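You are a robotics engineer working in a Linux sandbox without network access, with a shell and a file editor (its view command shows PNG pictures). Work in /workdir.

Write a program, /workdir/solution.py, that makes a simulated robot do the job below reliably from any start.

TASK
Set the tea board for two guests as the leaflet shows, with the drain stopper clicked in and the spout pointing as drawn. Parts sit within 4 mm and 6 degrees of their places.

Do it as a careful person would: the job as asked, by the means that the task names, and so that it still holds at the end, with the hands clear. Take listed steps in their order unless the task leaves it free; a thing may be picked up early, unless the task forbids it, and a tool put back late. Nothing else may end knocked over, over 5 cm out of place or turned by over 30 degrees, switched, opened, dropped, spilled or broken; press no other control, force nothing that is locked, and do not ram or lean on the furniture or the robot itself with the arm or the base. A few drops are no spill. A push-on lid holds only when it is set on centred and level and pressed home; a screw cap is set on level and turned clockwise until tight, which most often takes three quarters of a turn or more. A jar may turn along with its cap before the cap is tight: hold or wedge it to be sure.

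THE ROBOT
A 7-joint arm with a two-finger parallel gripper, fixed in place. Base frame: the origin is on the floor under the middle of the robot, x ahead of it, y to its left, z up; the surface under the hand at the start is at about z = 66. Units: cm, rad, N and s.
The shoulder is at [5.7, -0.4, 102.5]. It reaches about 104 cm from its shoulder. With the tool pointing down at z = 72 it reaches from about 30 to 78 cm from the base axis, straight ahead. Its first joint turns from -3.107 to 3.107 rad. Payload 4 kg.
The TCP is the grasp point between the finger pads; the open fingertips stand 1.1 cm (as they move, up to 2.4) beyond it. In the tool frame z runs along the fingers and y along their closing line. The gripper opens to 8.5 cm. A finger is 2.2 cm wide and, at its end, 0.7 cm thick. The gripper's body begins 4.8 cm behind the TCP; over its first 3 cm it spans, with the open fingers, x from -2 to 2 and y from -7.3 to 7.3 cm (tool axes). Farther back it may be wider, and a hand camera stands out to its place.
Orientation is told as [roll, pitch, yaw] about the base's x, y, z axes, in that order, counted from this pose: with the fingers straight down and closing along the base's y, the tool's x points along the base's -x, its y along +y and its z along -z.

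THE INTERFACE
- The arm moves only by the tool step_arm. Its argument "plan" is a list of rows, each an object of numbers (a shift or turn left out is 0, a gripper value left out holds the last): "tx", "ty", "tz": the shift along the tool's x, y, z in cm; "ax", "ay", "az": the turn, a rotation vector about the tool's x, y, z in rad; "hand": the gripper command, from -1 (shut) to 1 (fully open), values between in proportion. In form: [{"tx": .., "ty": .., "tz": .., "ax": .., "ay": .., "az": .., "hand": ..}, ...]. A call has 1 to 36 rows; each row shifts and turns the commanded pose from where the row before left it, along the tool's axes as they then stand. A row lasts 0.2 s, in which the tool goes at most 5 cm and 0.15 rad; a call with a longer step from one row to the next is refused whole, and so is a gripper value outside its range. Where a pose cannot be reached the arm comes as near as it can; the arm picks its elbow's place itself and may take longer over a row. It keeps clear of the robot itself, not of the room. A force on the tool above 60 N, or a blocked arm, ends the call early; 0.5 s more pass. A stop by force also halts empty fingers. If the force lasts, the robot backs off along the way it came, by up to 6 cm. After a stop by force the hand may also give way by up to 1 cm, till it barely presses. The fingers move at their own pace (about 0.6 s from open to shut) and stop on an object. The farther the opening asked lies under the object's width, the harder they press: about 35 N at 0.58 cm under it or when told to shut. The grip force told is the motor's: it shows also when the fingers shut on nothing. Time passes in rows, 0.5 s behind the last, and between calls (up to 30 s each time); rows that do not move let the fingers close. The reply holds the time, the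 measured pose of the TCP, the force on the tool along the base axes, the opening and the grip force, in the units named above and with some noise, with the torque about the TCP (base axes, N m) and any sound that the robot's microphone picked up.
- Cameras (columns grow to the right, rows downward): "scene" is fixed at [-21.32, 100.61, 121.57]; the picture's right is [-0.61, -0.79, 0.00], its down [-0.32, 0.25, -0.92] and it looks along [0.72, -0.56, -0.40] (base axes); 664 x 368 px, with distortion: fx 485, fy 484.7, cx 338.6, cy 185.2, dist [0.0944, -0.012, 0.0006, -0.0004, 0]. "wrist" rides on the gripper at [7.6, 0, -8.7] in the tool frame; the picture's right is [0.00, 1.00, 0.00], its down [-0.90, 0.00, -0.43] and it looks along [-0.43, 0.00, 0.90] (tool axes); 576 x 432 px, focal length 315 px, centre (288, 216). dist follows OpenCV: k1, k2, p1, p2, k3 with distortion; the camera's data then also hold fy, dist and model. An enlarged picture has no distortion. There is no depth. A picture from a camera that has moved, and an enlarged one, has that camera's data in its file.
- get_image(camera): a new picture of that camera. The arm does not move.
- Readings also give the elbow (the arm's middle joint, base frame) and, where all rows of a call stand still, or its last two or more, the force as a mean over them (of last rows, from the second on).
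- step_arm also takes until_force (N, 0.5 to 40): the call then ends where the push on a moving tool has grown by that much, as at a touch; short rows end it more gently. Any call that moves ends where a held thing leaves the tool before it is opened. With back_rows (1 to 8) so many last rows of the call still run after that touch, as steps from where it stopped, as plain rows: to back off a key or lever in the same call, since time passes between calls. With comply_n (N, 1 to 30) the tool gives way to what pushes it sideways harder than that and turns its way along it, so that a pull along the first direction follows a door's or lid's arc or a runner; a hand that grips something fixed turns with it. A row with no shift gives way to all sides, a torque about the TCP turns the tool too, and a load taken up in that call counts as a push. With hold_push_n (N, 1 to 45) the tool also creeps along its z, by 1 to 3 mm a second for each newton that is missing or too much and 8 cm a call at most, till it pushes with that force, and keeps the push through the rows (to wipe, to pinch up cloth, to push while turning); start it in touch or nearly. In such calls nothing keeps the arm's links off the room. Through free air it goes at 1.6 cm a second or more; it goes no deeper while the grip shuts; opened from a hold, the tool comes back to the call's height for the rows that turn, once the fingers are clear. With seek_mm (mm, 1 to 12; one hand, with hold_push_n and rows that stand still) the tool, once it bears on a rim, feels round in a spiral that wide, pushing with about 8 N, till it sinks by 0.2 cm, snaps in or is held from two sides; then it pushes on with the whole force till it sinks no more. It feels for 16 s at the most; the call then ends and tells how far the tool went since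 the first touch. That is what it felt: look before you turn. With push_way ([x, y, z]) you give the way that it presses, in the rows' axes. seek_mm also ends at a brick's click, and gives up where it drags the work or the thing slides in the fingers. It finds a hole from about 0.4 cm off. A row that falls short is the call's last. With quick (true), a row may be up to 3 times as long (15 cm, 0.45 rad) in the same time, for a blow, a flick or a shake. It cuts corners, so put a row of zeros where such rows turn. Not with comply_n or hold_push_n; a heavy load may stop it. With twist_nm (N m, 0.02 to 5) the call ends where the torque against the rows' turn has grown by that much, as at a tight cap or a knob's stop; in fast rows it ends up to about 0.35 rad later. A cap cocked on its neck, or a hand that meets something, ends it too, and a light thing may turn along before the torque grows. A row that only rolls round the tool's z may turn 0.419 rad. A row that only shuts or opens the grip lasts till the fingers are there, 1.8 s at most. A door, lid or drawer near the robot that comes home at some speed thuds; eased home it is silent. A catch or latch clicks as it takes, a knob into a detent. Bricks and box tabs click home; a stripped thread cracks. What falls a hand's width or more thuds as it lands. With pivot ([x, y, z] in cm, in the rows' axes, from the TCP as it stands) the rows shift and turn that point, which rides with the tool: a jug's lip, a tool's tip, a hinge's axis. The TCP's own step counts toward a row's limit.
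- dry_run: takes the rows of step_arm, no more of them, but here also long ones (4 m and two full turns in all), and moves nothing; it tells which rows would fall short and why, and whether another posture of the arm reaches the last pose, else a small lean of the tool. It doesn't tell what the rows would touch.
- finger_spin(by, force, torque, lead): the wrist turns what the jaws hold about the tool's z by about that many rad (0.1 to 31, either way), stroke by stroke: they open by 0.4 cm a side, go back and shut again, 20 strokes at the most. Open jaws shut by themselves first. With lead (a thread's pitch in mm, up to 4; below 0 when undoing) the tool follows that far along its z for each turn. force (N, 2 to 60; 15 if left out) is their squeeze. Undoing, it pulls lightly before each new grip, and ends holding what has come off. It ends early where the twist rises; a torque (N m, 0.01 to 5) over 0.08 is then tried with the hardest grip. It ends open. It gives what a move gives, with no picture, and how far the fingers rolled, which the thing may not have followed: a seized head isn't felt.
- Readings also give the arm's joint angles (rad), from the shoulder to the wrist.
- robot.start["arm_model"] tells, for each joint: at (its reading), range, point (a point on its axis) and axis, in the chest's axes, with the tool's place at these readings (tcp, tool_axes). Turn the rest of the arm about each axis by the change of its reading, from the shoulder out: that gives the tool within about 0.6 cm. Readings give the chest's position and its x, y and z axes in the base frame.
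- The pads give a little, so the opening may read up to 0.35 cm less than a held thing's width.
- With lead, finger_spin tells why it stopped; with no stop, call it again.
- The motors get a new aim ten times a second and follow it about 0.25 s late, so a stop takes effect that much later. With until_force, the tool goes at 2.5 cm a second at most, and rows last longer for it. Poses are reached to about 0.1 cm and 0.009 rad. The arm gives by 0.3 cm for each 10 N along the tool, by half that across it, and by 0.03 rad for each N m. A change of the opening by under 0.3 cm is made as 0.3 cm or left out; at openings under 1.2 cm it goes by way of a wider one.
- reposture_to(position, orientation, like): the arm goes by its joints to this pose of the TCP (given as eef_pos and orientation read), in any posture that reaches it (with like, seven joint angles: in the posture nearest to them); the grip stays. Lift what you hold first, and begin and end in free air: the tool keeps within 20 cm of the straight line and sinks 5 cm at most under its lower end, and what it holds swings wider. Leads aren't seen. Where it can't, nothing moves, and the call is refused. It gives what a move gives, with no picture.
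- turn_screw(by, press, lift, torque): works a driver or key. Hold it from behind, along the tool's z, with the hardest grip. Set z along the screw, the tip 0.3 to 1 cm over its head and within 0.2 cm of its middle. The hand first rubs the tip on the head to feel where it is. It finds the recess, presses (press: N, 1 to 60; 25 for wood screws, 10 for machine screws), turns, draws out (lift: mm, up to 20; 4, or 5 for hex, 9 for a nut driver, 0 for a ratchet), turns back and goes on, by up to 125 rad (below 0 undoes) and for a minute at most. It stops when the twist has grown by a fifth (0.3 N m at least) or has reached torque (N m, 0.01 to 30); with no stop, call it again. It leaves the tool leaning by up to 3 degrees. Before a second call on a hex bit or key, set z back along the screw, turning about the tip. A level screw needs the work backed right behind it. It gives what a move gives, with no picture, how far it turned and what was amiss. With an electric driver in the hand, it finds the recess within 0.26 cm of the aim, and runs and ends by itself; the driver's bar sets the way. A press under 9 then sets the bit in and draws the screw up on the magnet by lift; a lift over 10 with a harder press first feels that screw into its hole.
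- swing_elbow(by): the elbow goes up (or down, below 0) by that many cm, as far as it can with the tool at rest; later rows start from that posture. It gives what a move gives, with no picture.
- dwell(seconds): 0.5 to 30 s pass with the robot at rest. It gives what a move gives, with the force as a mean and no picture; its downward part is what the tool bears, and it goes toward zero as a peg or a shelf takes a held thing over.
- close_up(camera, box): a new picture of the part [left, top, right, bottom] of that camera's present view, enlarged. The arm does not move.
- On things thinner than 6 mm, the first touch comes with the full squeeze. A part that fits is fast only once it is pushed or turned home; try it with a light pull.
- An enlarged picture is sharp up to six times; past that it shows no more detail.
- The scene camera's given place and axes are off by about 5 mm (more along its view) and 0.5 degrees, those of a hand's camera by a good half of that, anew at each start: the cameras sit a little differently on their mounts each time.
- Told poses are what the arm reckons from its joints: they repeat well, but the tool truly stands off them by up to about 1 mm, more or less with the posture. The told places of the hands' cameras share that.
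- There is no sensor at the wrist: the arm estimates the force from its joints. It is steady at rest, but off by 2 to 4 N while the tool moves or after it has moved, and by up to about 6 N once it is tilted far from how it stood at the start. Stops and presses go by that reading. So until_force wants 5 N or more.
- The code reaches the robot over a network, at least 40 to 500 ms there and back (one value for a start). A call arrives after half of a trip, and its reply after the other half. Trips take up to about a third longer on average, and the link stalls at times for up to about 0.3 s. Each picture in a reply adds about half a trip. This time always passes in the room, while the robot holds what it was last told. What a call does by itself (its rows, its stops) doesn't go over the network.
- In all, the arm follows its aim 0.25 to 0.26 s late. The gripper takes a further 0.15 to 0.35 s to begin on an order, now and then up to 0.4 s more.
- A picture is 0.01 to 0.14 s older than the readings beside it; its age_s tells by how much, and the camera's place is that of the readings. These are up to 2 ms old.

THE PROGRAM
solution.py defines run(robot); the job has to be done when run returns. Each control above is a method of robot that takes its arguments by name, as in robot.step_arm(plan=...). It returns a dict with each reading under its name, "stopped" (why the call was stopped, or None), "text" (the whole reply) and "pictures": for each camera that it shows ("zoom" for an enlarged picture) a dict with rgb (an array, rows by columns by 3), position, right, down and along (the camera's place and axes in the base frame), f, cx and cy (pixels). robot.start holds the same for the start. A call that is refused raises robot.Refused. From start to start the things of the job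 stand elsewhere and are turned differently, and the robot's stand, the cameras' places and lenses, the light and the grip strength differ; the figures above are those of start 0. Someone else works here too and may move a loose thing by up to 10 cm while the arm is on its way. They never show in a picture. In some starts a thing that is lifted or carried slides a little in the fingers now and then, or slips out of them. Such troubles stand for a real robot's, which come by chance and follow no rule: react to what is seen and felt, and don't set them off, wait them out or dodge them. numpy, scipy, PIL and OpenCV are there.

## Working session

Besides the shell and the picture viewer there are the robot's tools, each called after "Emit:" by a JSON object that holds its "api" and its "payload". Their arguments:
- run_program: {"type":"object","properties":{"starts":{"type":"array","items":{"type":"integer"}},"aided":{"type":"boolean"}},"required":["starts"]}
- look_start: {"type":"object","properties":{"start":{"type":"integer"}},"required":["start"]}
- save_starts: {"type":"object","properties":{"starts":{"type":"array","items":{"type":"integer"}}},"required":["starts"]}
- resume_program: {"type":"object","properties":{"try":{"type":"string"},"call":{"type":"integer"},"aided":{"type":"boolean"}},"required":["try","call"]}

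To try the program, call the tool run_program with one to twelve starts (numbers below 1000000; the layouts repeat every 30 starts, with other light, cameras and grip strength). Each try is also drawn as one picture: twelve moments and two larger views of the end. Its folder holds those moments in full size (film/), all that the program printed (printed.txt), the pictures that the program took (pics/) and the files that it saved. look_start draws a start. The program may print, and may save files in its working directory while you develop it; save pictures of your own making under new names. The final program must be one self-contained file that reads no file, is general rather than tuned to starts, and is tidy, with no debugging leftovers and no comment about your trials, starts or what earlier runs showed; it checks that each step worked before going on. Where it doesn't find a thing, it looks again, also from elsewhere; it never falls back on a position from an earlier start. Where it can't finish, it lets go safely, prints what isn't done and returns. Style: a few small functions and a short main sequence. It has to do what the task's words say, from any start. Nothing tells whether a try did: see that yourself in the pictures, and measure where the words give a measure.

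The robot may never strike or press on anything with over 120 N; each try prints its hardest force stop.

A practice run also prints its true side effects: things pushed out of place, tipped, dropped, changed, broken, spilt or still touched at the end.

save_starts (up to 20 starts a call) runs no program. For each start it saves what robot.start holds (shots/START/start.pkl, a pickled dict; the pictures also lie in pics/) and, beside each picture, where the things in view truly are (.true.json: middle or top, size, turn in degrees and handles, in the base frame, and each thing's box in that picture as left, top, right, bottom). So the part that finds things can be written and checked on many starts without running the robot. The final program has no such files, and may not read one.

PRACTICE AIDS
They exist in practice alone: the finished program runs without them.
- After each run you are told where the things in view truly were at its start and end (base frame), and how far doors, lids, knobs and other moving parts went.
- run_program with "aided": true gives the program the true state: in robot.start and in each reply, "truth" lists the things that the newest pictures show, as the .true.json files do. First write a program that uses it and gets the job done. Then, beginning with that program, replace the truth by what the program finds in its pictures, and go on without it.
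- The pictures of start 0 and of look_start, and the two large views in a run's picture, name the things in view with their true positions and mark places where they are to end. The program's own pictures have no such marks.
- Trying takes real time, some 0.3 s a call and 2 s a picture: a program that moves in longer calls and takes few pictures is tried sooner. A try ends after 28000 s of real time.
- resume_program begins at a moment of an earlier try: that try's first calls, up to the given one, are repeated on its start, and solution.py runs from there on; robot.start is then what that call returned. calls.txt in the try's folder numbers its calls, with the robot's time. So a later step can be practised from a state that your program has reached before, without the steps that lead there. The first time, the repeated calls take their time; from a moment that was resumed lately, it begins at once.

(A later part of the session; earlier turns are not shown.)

```bash
cd /workdir && wc -l src/*.py && cat src/a_geometry.py src/b_shapes.py src/c_hand.py
```

```text
   85 src/a_geometry.py
  220 src/b_shapes.py
   39 src/c_hand.py
  256 src/d_vision.py
   57 src/e_find.py
  168 src/f_arm.py
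   96 src/g_grasp.py
   91 src/h_scene.py
  102 src/i_survey.py
  307 src/j_steps.py
   57 src/z_main.py
 1478 total
"""Sets the tea board for two guests as its leaflet shows.

Every thing has an edge model that is fitted to pictures of the wrist camera. Each part is
looked at, gripped, measured in the hand, set down and looked at again. Units: cm, rad, N.
"""
from contextlib import suppress
from dataclasses import dataclass, field, replace
from functools import lru_cache
from itertools import combinations_with_replacement, product

import cv2
import numpy as np
from scipy.ndimage import gaussian_filter1d, maximum_filter
from scipy.optimize import least_squares
from scipy.spatial.transform import Rotation

TAU = 2 * np.pi
UP = np.array([0.0, 0.0, 1.0])
TABLE_Z = 66.0


class Trouble(Exception):
    """A step did not work out."""


class Lost(Trouble):
    """A thing is not where it was taken to be."""

    def __init__(self, thing, how):
        super().__init__(f"the {thing.kind} {how}")
        self.thing = thing


# ---------------------------------------------------------------- poses (4 x 4 matrices)

def frame(position=(0, 0, 0), axes=np.eye(3)):
    pose = np.eye(4)
    pose[:3, :3], pose[:3, 3] = axes, position
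    return pose


def upright(x, y, z, yaw=0.0):
    cos, sin = np.cos(yaw), np.sin(yaw)
    return frame((x, y, z), [[cos, -sin, 0], [sin, cos, 0], [0, 0, 1]])


def shifted(pose, by):
    return frame(pose[:3, 3] + by, pose[:3, :3])


def nudged(pose, step):
    """The pose shifted by step[:3] and turned about its origin by the vector step[3:]."""
    return frame(pose[:3, 3] + step[:3], Rotation.from_rotvec(step[3:]).as_matrix() @ pose[:3, :3])


def apply(pose, points):
    return np.asarray(points, float) @ pose[:3, :3].T + pose[:3, 3]


def yaw_of(pose):
    return np.arctan2(pose[1, 0], pose[0, 0])


def turned_toward(pose, other, period):
    """The pose, turned by the multiple of the period that brings its yaw nearest to the other's."""
    turn = yaw_of(pose) - yaw_of(other)
    return pose @ upright(0, 0, 0, wrap(turn, period or 1e-6) - turn)


def lean_of(pose):
    return np.arccos(min(1.0, pose[2, 2]))


def apart(a, b):
    return np.hypot(*(a[:2, 3] - b[:2, 3]))


def wrap(angle, period=TAU):
    return (angle + period / 2) % period - period / 2


def unit(vectors):
    return vectors / (np.linalg.norm(vectors, axis=-1, keepdims=True) + 1e-9)


# ---------------------------------------------------------------- shapes
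# An edge is a row of point, tangent, offset and facing. The offset carries the point from the
# core of a rounded body out to its outline. The edge shows only from where the upward part of
# its outward normal lies between the two numbers of facing. A solid is a rounded box standing
# on the thing's base: middle x, y, half sizes x, y, corner radius, top.

def ring(radius, z, x=0.0, y=0.0, count=32, offset=0.0):
    a = np.arange(count) * TAU / count
    cos, sin, one = np.cos(a), np.sin(a), np.ones(count)
    return np.c_[x + radius * cos, y + radius * sin, z * one, -sin, cos, np.outer(one, (0, offset, -1, 1))]


def facing(edges, low, high):
    return np.c_[edges[:, :7], np.tile((low, high), (len(edges), 1))]


def barrel(profile, count):
    """The outline of a convex turned body, from the radii and heights of its rings."""
    bounds = np.r_[-1, -unit(np.diff(profile, axis=0))[:, 0], 1]
    return np.vstack([facing(ring(*corner, count=count), *bounds[k:k + 2]) for k, corner in enumerate(profile)])


def line(start, end, count, offset=0.0):
    start, end = np.array(start, float), np.array(end, float)
    share = (np.arange(count)[:, None] + 0.5) / count
    tail = np.tile([*unit(end - start), offset, -1, 1], (count, 1))
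    return np.hstack([start + share * (end - start), tail])


def rod(start, end, radius, count):
    return np.vstack([line(start, end, count, radius), line(start, end, count, -radius)])


def outline(corners, z, spacing):
    sides = zip(corners, corners[1:] + corners[:1])
    return np.vstack([line((*a, z), (*b, z), max(1, round(np.hypot(*np.subtract(a, b)) / spacing)))
                      for a, b in sides])


def oblong(x, y, z, spacing):
    return outline([(-x, -y), (x, -y), (x, y), (-x, y)], z, spacing)


def hexagon(x, y, z):
    return outline([(0, -y), (x, -y / 2), (x, y / 2), (0, y), (-x, y / 2), (-x, -y / 2)], z, 0.35)


def grate_slots():
    edges = []
    for x in 1.4 * np.arange(-4, 5):
        for side in (-1, 1):
            edges += [line((x + dx, side * 1.35, 1.03), (x + dx, side * 8.05, 1.03), 3) for dx in (-0.15, 0.15)]
            edges += [line((x - 0.1, side * y, 1.03), (x + 0.1, side * y, 1.03), 1) for y in (1.35, 8.05)]
    return np.vstack(edges)


def sheet(x, up):
    """A point of the leaflet's leaning sheet, from the middle of its lower edge."""
    return x, 0.454 * up, 0.891 * up


@dataclass
class Grip:
    width: float            # between the pads
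    height: float           # of the gripped spot above the part's base
    lowest: float           # that a fingertip may come above the part's base
    turn: float = None      # of the hand on the part, also reversed; None is any
    max_tilt: float = 0.7
    y: float = 0.0          # of the gripped spot
    cost: float = 0.0
    sway: float = 0.2       # how far the part may lean in the fingers


@dataclass
class Shape:
    edges: list
    period: float           # of its yaw symmetry; 0 is round
    colour: str
    spots: np.ndarray       # where that colour shows
    solids: list
    grips: list = ()
    least: float = 0.4      # support of its edges from which it counts as seen
    profile: list = ()      # radii and heights of the outside of a turned part that can fall over
    leans: tuple = ()       # at which it then comes to rest
    rest: np.ndarray = field(default_factory=frame)     # the pose of the standing shape in a fallen one

    def __post_init__(self):
        self.edges = np.vstack(self.edges)
        self.spots = self.spots[:, :3]
        self.solids = np.array(self.solids, float)
        self.radius = np.hypot(self.edges[:, 0], self.edges[:, 1]).max()
        self.height = self.solids[:, 5].max()
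        self.rise = 0.06 if self.grips else 0.5     # doubt of its level; large till the camera is checked

    def hides(self, points, ways):
        """Which of its points a fallen part hides from an eye that is this way from them."""
        if self.rest[2, 2] == 1:
            return np.zeros(len(points), bool)
        rays = points[:, None] + np.arange(0.1, 6, 0.15)[:, None] * ways[..., None, :]
        x, y, z = np.moveaxis(apply(np.linalg.inv(self.rest), rays), -1, 0)
        radii, heights = np.transpose(self.profile)
        return (np.hypot(x, y) < np.interp(z, heights, radii, 0, 0) - 0.08).any(1)


DRAIN = (7.5, 3.0)
SHAPES = {
    "board": Shape(
        [oblong(16, 11, 5.5, 0.6), oblong(13.85, 8.84, 4.55, 1.0),
         line((-0.5, -8, 4.55), (-0.5, 8, 4.55), 16), line((0.5, -8, 4.55), (0.5, 8, 4.55), 16),
         ring(0.8, 2.6, *DRAIN)],
        TAU, "black", np.vstack([oblong(15.3, 10.3, 5.5, 4), ring(0.25, 2.2, *DRAIN, count=6)]),
        [(0, 9.9, 16, 1.1, 0, 5.5), (0, -9.9, 16, 1.1, 0, 5.5), (14.9, 0, 1.1, 11, 0, 5.5),
         (-14.9, 0, 1.1, 11, 0, 5.5), (0, 0, 0.5, 9, 0, 4.6), (0, 0, 16, 11, 0, 2.1)], least=0.55),
    "leaflet": Shape(
        [line(sheet(-21, up), sheet(21, up), 30) for up in (0.2, 1.1, 9.7, 18.4, 29.7)]
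        + [line(sheet(x, 1), sheet(x, 27), 20) for x in (-21, -6.7, 6.7, 21)],
        TAU, "white", np.vstack([line(sheet(x, 1), sheet(x, 26), 12) for x in (-19.7, 19.7)]
                                + [line(sheet(-20, 1.6), sheet(20, 1.6), 12)]),
        [(0, 9.7 + k * 0.75, 21, 9.7 - k * 0.75, 0, 2.95 * (k + 1)) for k in range(9)], least=0.27),
    "stopper": Shape(
        [ring(1.16, 1.91, count=40), facing(ring(1.16, 0.5), -1, -0.05), rod((0, 0, 0.6), (0, 0, 1.7), 1.18, 3)],
        0, "yellow", ring(0.6, 1.9, count=8), [(0, 0, 0, 0, 1.2, 1.9)], [Grip(2.37, 1.35, 0.65)], least=0.55,
        profile=[(0.64, 0), (0.8, 0.5), (1.2, 0.5), (1.2, 1.91)], leans=(0.77, np.pi / 2, np.pi)),
    "grate": Shape(
        [oblong(7.27, 9.52, 1.03, 0.5), grate_slots()],
        np.pi, "yellow", oblong(6.6, 8.8, 0.9, 2), [(0, 0, 7.25, 9.5, 0, 0.9), (0, 0, 0, 0, 0.7, 2.8)],
        [Grip(1.38, 2.1, 1.15, max_tilt=0.97)], least=0.62),
    "teapot": Shape(
        [ring(1.87, 5.1), barrel([(2.15, 0), (2.81, 1.25), (2.99, 2.5), (2.81, 3.75), (2.12, 5.1)], 40),
         rod((-4, 0, 2.85), (-5, 0, 4.7), 0.43, 14), rod((3.1, 0, 4.14), (4.36, 0, 4.31), 0.3, 10),
         rod((4.36, 0, 4.31), (5, 0, 2.9), 0.3, 6), rod((5, 0, 2.9), (4.05, 0, 1.58), 0.3, 4)],
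        TAU, "red", ring(2.45, 4.2, count=16),
        [(0, 0, 0, 0, 3.0, 5.0), (-4, 0, 1.2, 0, 0.45, 5.1), (4, 0, 1.0, 0, 0.35, 4.6)],
        [Grip(6.0, 2.5, 1.4)]),
    "lid": Shape(
        [barrel([(2.24, 0.78), (2.25, 0.93)], 48), ring(0.44, 2.72, count=12, offset=0.18)],
        0, "red", ring(1.5, 1.3, count=12), [(0, 0, 0, 0, 2.25, 1.2), (0, 0, 0, 0, 1.3, 1.55), (0, 0, 0, 0, 0.65, 2.9)],
        [Grip(1.3, 2.35, 1.7, sway=0.025)]),
    "pitcher": Shape(
        [ring(2.71, 6.65, count=40), ring(2.37, 6.65, count=40), facing(ring(2.72, 0.88, count=64), -0.75, -0.05),
         rod((0, 0, 1), (0, 0, 3.5), 2.78, 3)],
        0, "green", ring(2.35, 6.6, count=16), [(0, 0, 0, 0, 2.8, 6.6)], [Grip(5.5, 4.6, 3.4)],
        profile=[(2.1, 0), (2.75, 0.65), (2.8, 3.0), (2.63, 5.2), (2.71, 6.65)], leans=(1.46, np.pi)),
    "sieve": Shape(
        [ring(2.83, 2.75, count=40), ring(2.57, 2.75, count=24), ring(2.0, 1.76), ring(1.41, 0.25, count=16)],
        0, "white", ring(2.0, 2.7, count=16), [(0, 0, 0, 0, 2.82, 2.7)], [Grip(5.6, 2.25, 1.7)],
        profile=[(1.55, 0), (2.15, 1.6), (2.83, 1.6), (2.83, 2.75)], leans=(0.88, np.pi / 2, np.pi)),
    "tortoise": Shape(
        [facing(hexagon(1.72, 2.29, 0.75), -1, 0.1), facing(hexagon(1.64, 2.19, 1.47), -1, 0.55),
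         hexagon(1.13, 1.51, 2.28), hexagon(0.44, 0.57, 2.59), ring(0.07, 1.51, 0, -2.92, 20, 0.52)],
        TAU, "green", np.vstack([ring(1.0, 2.1, count=10), ring(0.2, 1.7, 0, -2.9, 6)]),
        [(0, 0, 0.8, 1.2, 0.9, 2.5), (0, -2.85, 0, 0.2, 0.6, 1.9)],
        [Grip(3.4, 1.2, 0.5, np.pi / 2), Grip(5.8, 1.3, 0.3, 0.0, y=-0.65, cost=5)]),
    "coaster": Shape(
        [oblong(5.46, 2.68, 1.36, 0.45), ring(1.41, 1.32, -2.7), ring(1.41, 1.32, 2.7)],
        np.pi, "wood", oblong(4.9, 2.1, 1.3, 1.5), [(0, 0, 5.5, 2.7, 0, 1.3)],
        [Grip(5.4, 0.9, 0.25, 0.0), Grip(5.4, 1.1, 0.65, 0.0, max_tilt=0.3, cost=4)]),
    "tall cup": Shape(
        [ring(1.73, 5.27), ring(1.36, 5.27), facing(ring(1.72, 4.45), -1, -0.1), facing(ring(1.65, 1.15), -0.35, -0.02),
         facing(ring(1.22, 0), -1, -0.35), rod((0, 0, 1.3), (0, 0, 4.5), 1.68, 4)],
        0, "white", ring(1.4, 5.2, count=16), [(0, 0, 0, 0, 1.67, 5.2)], [Grip(3.3, 4.0, 2.9)],
        profile=[(1.25, 0), (1.25, 0.62), (1.66, 1.15), (1.72, 5.27)], leans=(1.55,)),
    "wide cup": Shape(
        [ring(2.53, 3.06, count=40), ring(2.18, 3.06, count=40), ring(0.95, 0.65, count=8)],
        0, "white", ring(1.9, 3.1, count=16), [(0, 0, 0, 0, 2.5, 3.1)], [Grip(4.95, 2.5, 1.6)]),
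}


@lru_cache(None)
def fallen(kind, lean):
    """The shape of a turned part that has fallen toward +y and rests at this lean."""
    shape, axes = SHAPES[kind], Rotation.from_euler("x", -lean).as_matrix()
    radii, heights = np.transpose(shape.profile)
    rings = [ring(radius, z, count=24) for radius, z in shape.profile
             if z in heights[[0, -1]] or (heights == z).sum() > 1 or lean == np.pi]
    flanks = [rod((0, 0, z - 0.1), (0, 0, z + 0.1), np.interp(z, heights, radii), 1)
              for z in np.arange(0.2, heights[-1] - 0.1, 0.07 * heights[-1])]
    hull = np.vstack([ring(*corner)[:, :3] for corner in shape.profile]) @ axes.T
    (width, length, height), low = np.ptp(hull, axis=0), hull.min(0)
    rest, edges = frame((0, -low[1] - length / 2, -low[2]), axes), np.vstack(rings + flanks)
    _, y, z = apply(rest, UP * shape.grips[0].height)
    grip = Grip(shape.grips[0].width, max(z, 1.0), max(z - 1.1, 0.25), np.pi / 2, 0.97, y)
    solid = (0, 0, 0, 0, width / 2, height) if lean == np.pi else (0, 0, width / 2, length / 2, 0, height)
    return Shape([np.c_[apply(rest, edges[:, :3]), edges[:, 3:6] @ axes.T, edges[:, 6:]]],
                 0 if lean == np.pi else TAU, shape.colour, apply(rest, ring(width / 4, heights[-1] / 2)[:, :3]),
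                 [solid], [grip], 0.53, shape.profile, rest=rest)


@dataclass(eq=False)
class Thing:
    kind: str
    pose: np.ndarray
    lean: float = 0.0       # at which it lies, if it has fallen over
    base: "Thing" = None    # that it was set on

    @property
    def shape(self):
        return fallen(self.kind, self.lean) if self.lean else SHAPES[self.kind]

    def points(self):
        """Points on its edges and under them on its base."""
        edges = self.shape.edges[::3, :3]
        return apply(self.pose, np.vstack([edges, edges * (1, 1, 0)]))


def clearance(points, things, floating=False):
    """From each point to the nearest thing; things that are not floating reach down to the floor."""
    least = np.full(points.shape[:-1], 99.0)
    for thing in things:
        x, y, z = np.moveaxis((points - thing.pose[:3, 3]) @ thing.pose[:3, :3], -1, 0)
        for mid_x, mid_y, half_x, half_y, radius, top in thing.shape.solids:
            beside = box_distance(abs(x - mid_x) - half_x, abs(y - mid_y) - half_y) - radius
            least = np.minimum(least, box_distance(beside, np.maximum(z - top, -z) if floating else z - top))
    return least


def box_distance(a, b):
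    return np.hypot(np.maximum(a, 0), np.maximum(b, 0)) + np.minimum(np.maximum(a, b), 0)


# ---------------------------------------------------------------- the hand's body

CAMERA_PLACE = np.array([7.6, 0.0, -8.7])
FULL_OPENING = 8.5
RELEASE_GAP = 1.0


def fingertip(opening):
    """How far the fingertips stand beyond the TCP; the fingers swing on parallel links."""
    return np.sqrt(5.75 ** 2 - (opening / 2 - 0.57) ** 2) - 3.25


def finger_blocks(opening):
    """Convex blocks of both fingers: x range and the corners of the section in y, z."""
    y, z = opening / 2, fingertip(opening)
    knuckle = (6.2 + 0.085 * opening, -6.4 - 0.28 * opening)
    blocks = [((-1.1, 1.1), [(y, z), (y + 0.75, z), (y + 0.75, z - 3.8), (y, z - 3.8)]),
              ((-0.9, 0.9), [(y + 0.7, z - 0.5), (y + 1.45, z - 0.8), (y + 1.45, z - 4), (y + 0.7, z - 4)]),
              ((-1.95, 1.95), [(y + 0.2, z - 4), (y + 1.4, z - 4), (2.2, -7.8), (0.7, -7.8)]),
              ((-1.35, 1.35), [(y + 1.2, z - 4.2), (y + 3.1, z - 4.6), knuckle, (3.5, -9)])]
    return [(xs, np.array(corners) * (side, 1)) for xs, corners in blocks for side in (-1, 1)]


def block_points(xs, corners, spacing):
    rim = np.vstack([corners, outline([tuple(c) for c in corners], 0, spacing)[:, :2]])
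    return np.vstack([np.c_[np.full(len(rim), x), rim]
                      for x in np.linspace(*xs, 1 + int(np.ceil((xs[1] - xs[0]) / spacing)))])


def hand_points(opening):
    """Points on the fingers, the gripper's body, the wrist and the cameras, in the tool frame."""
    boxes = [((-2, 2), 3.2, -4.8, -7), ((6.3, 10.3), 1.7, -6.9, -11), ((-5.7, -3.7), 1.7, -6.8, -11.5),
             ((4, 7.9), 4.7, -12, -15.5)]
    points = [block_points(xs, corners, 1.2) for xs, corners in finger_blocks(opening)]
    points += [block_points(xs, [(-y, a), (y, a), (y, b), (-y, b)], 2.5) for xs, y, a, b in boxes]
    points += [ring(4.0 if z > -13 else 4.8, z, count=12)[:, :3] for z in np.arange(-7.5, -36, -3.5)]
    return np.vstack(points)
```

```bash
cd /workdir && cat src/d_vision.py src/e_find.py
```

```text
# ---------------------------------------------------------------- pictures

class View:
    """A picture of the wrist camera, with the fingers masked out."""

    def __init__(self, picture, hand, opening, mount):
        left, _, right = np.linalg.svd(np.c_[picture["right"], picture["down"], picture["along"]])
        self.told = frame(picture["position"], left @ right)
        self.pose = self.told @ mount
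        self.focal, self.middle = picture["f"], np.array([picture["cx"], picture["cy"]]) - 0.5
        self.rgb = cv2.GaussianBlur(np.asarray(picture["rgb"], np.float32), (0, 0), 0.7)
        self.tone = np.log(self.rgb + 25)
        self.grain = np.median(np.linalg.norm(np.diff(self.tone, axis=1), axis=2))
        self.free = np.zeros(self.rgb.shape[:2], np.uint8)
        self.free[3:-3, 3:-3] = 1
        for xs, corners in finger_blocks(opening):
            hull = cv2.convexHull(self.pixels(apply(hand, block_points(xs, corners, 9))).astype(np.int32))
            cv2.fillConvexPoly(self.free, hull, 0)
            cv2.polylines(self.free, [hull], True, 0, int(self.focal / 30))

    def pixels(self, points):
        local = (points - self.pose[:3, 3]) @ self.pose[:3, :3]
        uv = self.focal * local[..., :2] / np.maximum(local[..., 2:], 1.0) + self.middle
        return np.clip(uv, -9000, 9000).astype(np.float32)

    def read(self, image, points):
        uv = self.pixels(points)
        values = cv2.remap(image, uv.reshape(len(uv), -1, 2), None, cv2.INTER_LINEAR)
        return values.reshape(uv.shape[:-1] + image.shape[2:])

    def shows(self, points):
        return self.read(self.free, points) > 0

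    def pixel_size(self, point):
        return np.linalg.norm(point - self.pose[:3, 3]) / self.focal


def colour_share(view, shape, pose, covers=()):
    """The share of the shape's spots in view that have its colour."""
    spots = apply(pose, shape.spots)
    spots = spots[view.shows(spots) & ~covered(view, spots, covers)]
    if len(spots) < 3:
        return 0.0
    red, green, blue = np.log(view.read(view.rgb, spots) + 5).T
    return COLOURS[shape.colour](red - green, green - blue, green).mean()


COLOURS = {     # tests on log(red / green), log(green / blue) and log(green)
    "black": lambda warm, yellow, light: (abs(warm) < 0.25) & (yellow < 0.4) & (light < 4.9),
    "white": lambda warm, yellow, light: (-0.19 < warm) & (warm < 0.11) & (yellow < 0.35) & (light > 3.8),
    "yellow": lambda warm, yellow, light: (-0.08 < warm) & (warm < 0.28) & (yellow > 0.18) & (light > 4.2),
    "green": lambda warm, yellow, light: (warm < -0.07) & (yellow - 2 * warm > 0.38),
    "red": lambda warm, yellow, light: (warm > 0.2) & (yellow < warm + 0.05),
    "wood": lambda warm, yellow, light: (warm > -0.03) & (yellow < warm + 0.2),
}


# ---------------------------------------------------------------- fitting a shape to a picture

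@dataclass
class Fit:
    pose: np.ndarray
    support: float          # share of the edges in view that were found, less what chance gives
    in_view: float          # share of the edges that are in view
    score: float = 0.0      # the support, less for spots of a wrong colour


class Scan:
    """The picture's edges along short lines across each of a shape's edges."""

    def __init__(self, view, shape, pose, span, covers=()):
        edges = shape.edges
        core, tangent = apply(pose, edges[:, :3]), edges[:, 3:6] @ pose[:3, :3].T
        to_eye = unit(view.pose[:3, 3] - core)
        across = np.cross(tangent, to_eye)
        normal = unit(across)
        points = core + edges[:, 6:7] * normal
        facing = (edges[:, 7] <= normal @ pose[:3, 2]) & (normal @ pose[:3, 2] <= edges[:, 8])
        facing &= ~shape.hides(apply(np.linalg.inv(pose), points), to_eye @ pose[:3, :3])
        usable = facing & view.shows(points) & (np.linalg.norm(across, axis=1) > 0.35) & ~covered(view, points, covers)
        self.count = usable.sum()
        self.in_view = self.count / facing.sum()
        self.points, self.normal, tangent = points[usable], normal[usable], tangent[usable]
        self.slope = np.hstack([self.normal, np.cross(self.points - pose[:3, 3], self.normal)])
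        self.fine = max(view.pixel_size(pose[:3, 3]), 0.035, edges[:, 0].max() / 250)
        self.step = self.fine / 2
        half = int(span / self.step) + 6
        self.offsets = self.step * np.arange(-half, half + 1)
        if self.count:
            self.find_peaks(view, tangent)

    def find_peaks(self, view, tangent):
        lines = self.points[:, None] + self.offsets[:, None] * self.normal[:, None]
        tone = sum(view.read(view.tone, lines + k * self.fine * tangent[:, None]) for k in (-1.3, 0, 1.3)) / 3
        rise = np.linalg.norm(gaussian_filter1d(tone, 0.9, axis=1, order=1), axis=2) * 2
        before, after = np.roll(rise, 1, 1), np.roll(rise, -1, 1)
        floor = 0.02 + 1.5 * view.grain
        is_peak = (rise > before) & (rise >= after) & view.shows(lines)
        self.strength = is_peak * rise ** 4 / (rise ** 4 + floor ** 4)
        bend = np.minimum(before - 2 * rise + after, -1e-6)
        self.places = self.offsets + self.step * np.clip(0.5 * (before - after) / bend, -1, 1)

    def search(self, spread, rng):
        """The step of the pose, of about this spread, that lays most edges on peaks."""
        steps = np.zeros((1, 6))
        travel = np.sqrt(np.mean((self.slope ** 2) @ spread ** 2))
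        rows = np.arange(self.count)
        for share in (1.0, 0.4, 0.15):
            blur = max(self.fine * 0.7, travel * share / 3) / self.step
            near = np.minimum(gaussian_filter1d(self.strength, blur, axis=1) * blur * 2.5, 1 + 0.1 * blur)
            tries = 1500 // len(steps)
            steps = np.vstack([steps, np.repeat(steps, tries, 0) + rng.normal(size=(tries * len(steps), 6)) * spread * share])
            index = np.rint((steps @ self.slope.T - self.offsets[0]) / self.step).astype(int)
            score = near[rows, np.clip(index, 0, len(self.offsets) - 1)].mean(1)
            score -= 0.004 * ((steps / (spread + 1e-9)) ** 2).sum(1)
            steps = steps[np.argsort(-score)[:25]]
        return steps[0]

    def pairs(self, expected):
        """For each edge the offset of the peak that goes with it, and a weight."""
        weight = self.strength * np.exp(-0.5 * ((self.places - expected[:, None]) / self.fine) ** 2)
        rows, best = np.arange(self.count), weight.argmax(1)
        return self.places[rows, best], weight[rows, best]

    def support(self):
        found = [self.pairs(np.full(self.count, k * self.fine))[1].mean() for k in (0, -4, -3, 3, 4)]
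        chance = 0.7 * np.mean(found[1:])
        return (found[0] - chance) / (1 - chance)


def fit(view, shape, guess, spread, covers=()):
    """Refines a pose; spread is its doubt in x, y, z and about these axes."""
    spread = np.array(spread, float)
    span = 2.5 * (spread[:3].max() + spread[3:].max() * shape.radius)
    scan = Scan(view, shape, guess, span, covers)
    if scan.count < 12:
        return Fit(guess, 0.0, scan.in_view)
    step = scan.search(spread, np.random.default_rng(0))
    for _ in range(3):
        scan = Scan(view, shape, nudged(guess, step), 0.1, covers)
        if scan.count < 12:
            return Fit(guess, 0.0, scan.in_view)
        more = np.zeros(6)
        for _ in range(3):
            offset, weight = scan.pairs(scan.slope @ more)
            weighted = scan.slope.T * weight / (2 * scan.fine) ** 2
            prior = 1 / (spread + 1e-5) ** 2
            more = np.linalg.solve(weighted @ scan.slope + np.diag(prior), weighted @ offset - prior * step)
        step = step + more
    pose, support = nudged(guess, step), scan.support()
    return Fit(pose, support, scan.in_view, support * (0.3 + 0.7 * colour_share(view, shape, pose, covers)))


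def covered(view, points, things):
    """Which of the points lie behind one of the things."""
    if not things:
        return np.zeros(len(points), bool)
    rays = points[:, None] + np.arange(0.3, 10, 0.4)[:, None] * unit(view.pose[:3, 3] - points)[:, None]
    return clearance(rays, things, floating=True).min(1) < 0


# ---------------------------------------------------------------- searching a picture

def plan_field(view, xs, ys, z):
    """Edge directions (doubled angles, as complex numbers) of the picture laid on a level plane."""
    fine_x, fine_y = (np.linspace(v[0], v[-1], 2 * len(v) - 1) for v in (xs, ys))
    points = np.stack([*np.meshgrid(fine_x, fine_y), np.full((len(fine_y), len(fine_x)), z)], -1)
    tone = view.read(view.tone, points)
    rise = cv2.Sobel(tone, -1, 1, 0) / 8 + 1j * cv2.Sobel(tone, -1, 0, 1) / 8
    free = cv2.erode(view.read(view.free, points), np.ones((3, 3), np.uint8))
    doubled = (rise ** 2).sum(2) * free
    real, imag, power = (cv2.GaussianBlur(a, (0, 0), 1.0)[::2, ::2]
                         for a in (doubled.real, doubled.imag, np.abs(doubled)))
    around = cv2.GaussianBlur(np.sqrt(power), (0, 0), 3.0)
    return (real + 1j * imag) / (power + 0.7 * around ** 2 + (0.012 + view.grain) ** 2)


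def sweep(view, shape, z, fields, count):
    """Likely upright poses of the shape on the level z, anywhere in the picture."""
    cell = 0.25 if shape.radius < 7 else 0.5 if shape.radius < 14 else 0.8
    eye, along = view.pose[:3, 3], view.pose[:3, 2]
    middle = eye + along * (z - eye[2]) / min(along[2], -0.5)
    half = int((0.9 * (eye[2] - z) * 315 / view.focal + 6) / cell)
    xs, ys = (middle[k] + cell * np.arange(-half, half + 1) for k in (0, 1))
    edges = shape.edges[(np.abs(shape.edges[:, 5]) < 0.95) & (shape.edges[:, 7] * shape.edges[:, 8] < 0)]
    edges = edges[(edges[:, 6] != 0) | ~shape.hides(edges[:, :3], UP)]
    edges = edges[::max(1, len(edges) // 70)]
    normal = unit(np.cross(edges[:, 3:6], UP))
    points = edges[:, :3] + edges[:, 6:7] * normal
    places, directions = points[:, 0] + 1j * points[:, 1], (normal[:, 0] - 1j * normal[:, 1]) ** 2
    levels = np.round(points[:, 2] / (2 * cell)) * 2 * cell + z
    pad = int(22 / cell) if cell > 0.5 else int(13 / cell)
    for level in set(levels) - {key[1] for key in fields if key[0] == cell}:
        fields[cell, level] = np.pad(plan_field(view, xs, ys, level).astype(np.complex64), pad + 12)
    size = len(xs)
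    best, best_yaw = np.full((size, size), -1.0, np.float32), np.zeros((size, size))
    turns = max(1, int(shape.period * shape.radius / (2.2 * cell)))
    for yaw in np.arange(turns) * shape.period / turns:
        cells, total = places * np.exp(1j * yaw) / cell, np.zeros((size, size), np.complex64)
        for at, direction, level in zip(cells, directions.astype(np.complex64), levels):
            row, column = pad + 12 + round(at.imag), pad + 12 + round(at.real)
            total += fields[cell, level][row:row + size, column:column + size] * direction
        score = (total * np.exp(-2j * yaw)).real / len(cells)
        best_yaw[score > best] = yaw
        best = np.maximum(best, score)
    rows, columns = np.nonzero((best == maximum_filter(best, 7)) & (best > 0.08))
    order = np.argsort(-best[rows, columns])[:count]
    return [upright(xs[c], ys[r], z, best_yaw[r, c]) for r, c in zip(rows[order], columns[order])], cell


def detect(view, shape, z, fields):
    """Fits of what may be things of this shape that rest on the level z."""
    guesses, cell = sweep(view, shape, z, fields, 8)
    fits = []
    for guess in guesses:
        if colour_share(view, shape, guess) < 0.3:
            continue
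        spread = (cell, cell, shape.rise, 0, 0, 1.3 * cell / shape.radius * (shape.period > 0))
        fits.append(fit(view, shape, guess, spread))
    return fits


def fit_board(view, pose):
    """The board's fit in a view of a camera that has not been checked yet."""
    fits = [fit(view, SHAPES["board"], pose, (shift, shift, shift, 0.005, 0.005, 0.01)) for shift in (0.2, 0.5, 1.0)]
    return max(fits, key=lambda seen: seen.support)


def calibrate(views, board):
    """The camera's true seat on its mount and the board's pose, from views of the board."""
    pairs = []
    for view in views:
        seen = fit_board(view, board)
        if seen.support > SHAPES["board"].least and seen.in_view > 0.5:
            scan = Scan(view, SHAPES["board"], seen.pose, 0.1)
            offset, weight = scan.pairs(np.zeros(scan.count))
            rays = apply(np.linalg.inv(view.pose), scan.points + offset[:, None] * scan.normal)
            planes = scan.normal @ view.pose[:3, :3]
            planes = unit(planes - unit(rays) * (planes * unit(rays)).sum(1, keepdims=True))
            pairs.append((view.told, apply(np.linalg.inv(seen.pose), scan.points), planes * weight[:, None]))
    if len(pairs) < 3:
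        raise Trouble("the board was not seen well enough to check the camera")
    start = upright(*board[:2, 3], TABLE_Z, yaw_of(board))
    doubt = np.array([0.3, 0.3, 0.3, 0.005, 0.005, 0.005, 5, 5, 0.04, 1])

    def poses(x):
        return nudged(np.eye(4), x[:6]), nudged(start, np.r_[x[6:9], 0, 0, x[9]])

    def misses(x):
        mount, pose = poses(x)
        return np.concatenate([(apply(np.linalg.inv(told @ mount) @ pose, points) * planes).sum(1) / 0.3
                               for told, points, planes in pairs] + [x / doubt])

    return poses(least_squares(misses, np.zeros(10), x_scale=doubt).x)


# ---------------------------------------------------------------- telling things from look-alikes

HALF_TURN = upright(0, 0, 0, np.pi)


def attest(views, thing, covers):
    """Sets the thing's pose to what the views show; tells how well they agree that it is there."""
    shape = thing.shape
    shift = max(0.25, shape.rise)
    spread = (shift, shift, shape.rise, 0, 0, 0.3 / shape.radius * (shape.period > 0))
    fits = [(fit(view, shape, thing.pose, spread, covers), view) for view in views]
    fits = [(seen, view) for seen, view in fits if seen.in_view > 0.4]
    if not fits:
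        return 0.0
    weights = np.array([(seen.in_view * 0.13 / view.pixel_size(thing.pose[:3, 3])) ** 2 for seen, view in fits])
    scores = np.array([max(seen.score, 0.01) for seen, _ in fits])
    steps = [np.r_[seen.pose[:2, 3] - thing.pose[:2, 3], 0, 0, 0, wrap(yaw_of(seen.pose) - yaw_of(thing.pose))]
             for seen, _ in fits]
    thing.pose = nudged(thing.pose, np.average(steps, axis=0, weights=weights * scores ** 2))
    return weights @ scores / (weights.sum() + 0.1)


def alike(a, b):
    turn = wrap(yaw_of(a.pose) - yaw_of(b.pose), a.shape.period or 1e-6)
    return a.shape is b.shape and apart(a.pose, b.pose) < 0.6 and abs(turn) * a.shape.radius < 0.8


def overlaps(thing, others):
    return (clearance(thing.points() + 0.3 * UP, others).min() < -0.5
            or any(clearance(other.pose[:3, 3] + 0.5 * UP, [thing], True) < 0 for other in others))


def sightings(views, samples, levels, known):
    """Things like the samples that seem to rest on these levels, with their scores, best first."""
    fits = []
    for view, z in product(views, levels):
        fields = {}
        fits += [(seen, sample, z) for sample in samples for seen in detect(view, sample.shape, z, fields)]
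    found = []
    for seen, sample, z in sorted(fits, key=lambda one: -one[0].score * one[0].in_view):
        thing = replace(sample, pose=upright(*seen.pose[:2, 3], z, yaw_of(seen.pose)))
        if seen.support > 0.28 and seen.in_view > 0.4 and not overlaps(thing, known):
            if not any(alike(thing, other) and other.pose[2, 3] == z for other in found):
                found += [thing] + [replace(thing, pose=thing.pose @ HALF_TURN)] * (thing.shape.period == TAU)
    scored = [(attest(views, thing, known), thing) for thing in found]
    return sorted(scored, key=lambda one: -one[0] - 0.05 * one[1].lean)     # an upturned part also looks like one that stands


def find(views, kinds, known, levels=(TABLE_Z,), leans=(0.0,)):
    """The best attested thing for each of the kinds, as far as the views show one beside those known."""
    wanted, things = list(kinds), []
    samples = [Thing(kind, None, lean) for kind in dict.fromkeys(kinds) for lean in leans]
    for score, thing in sightings(views, samples, levels, known):
        if score > thing.shape.least and thing.kind in wanted and not overlaps(thing, things):
            wanted.remove(thing.kind)
            things.append(thing)
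    return things
```

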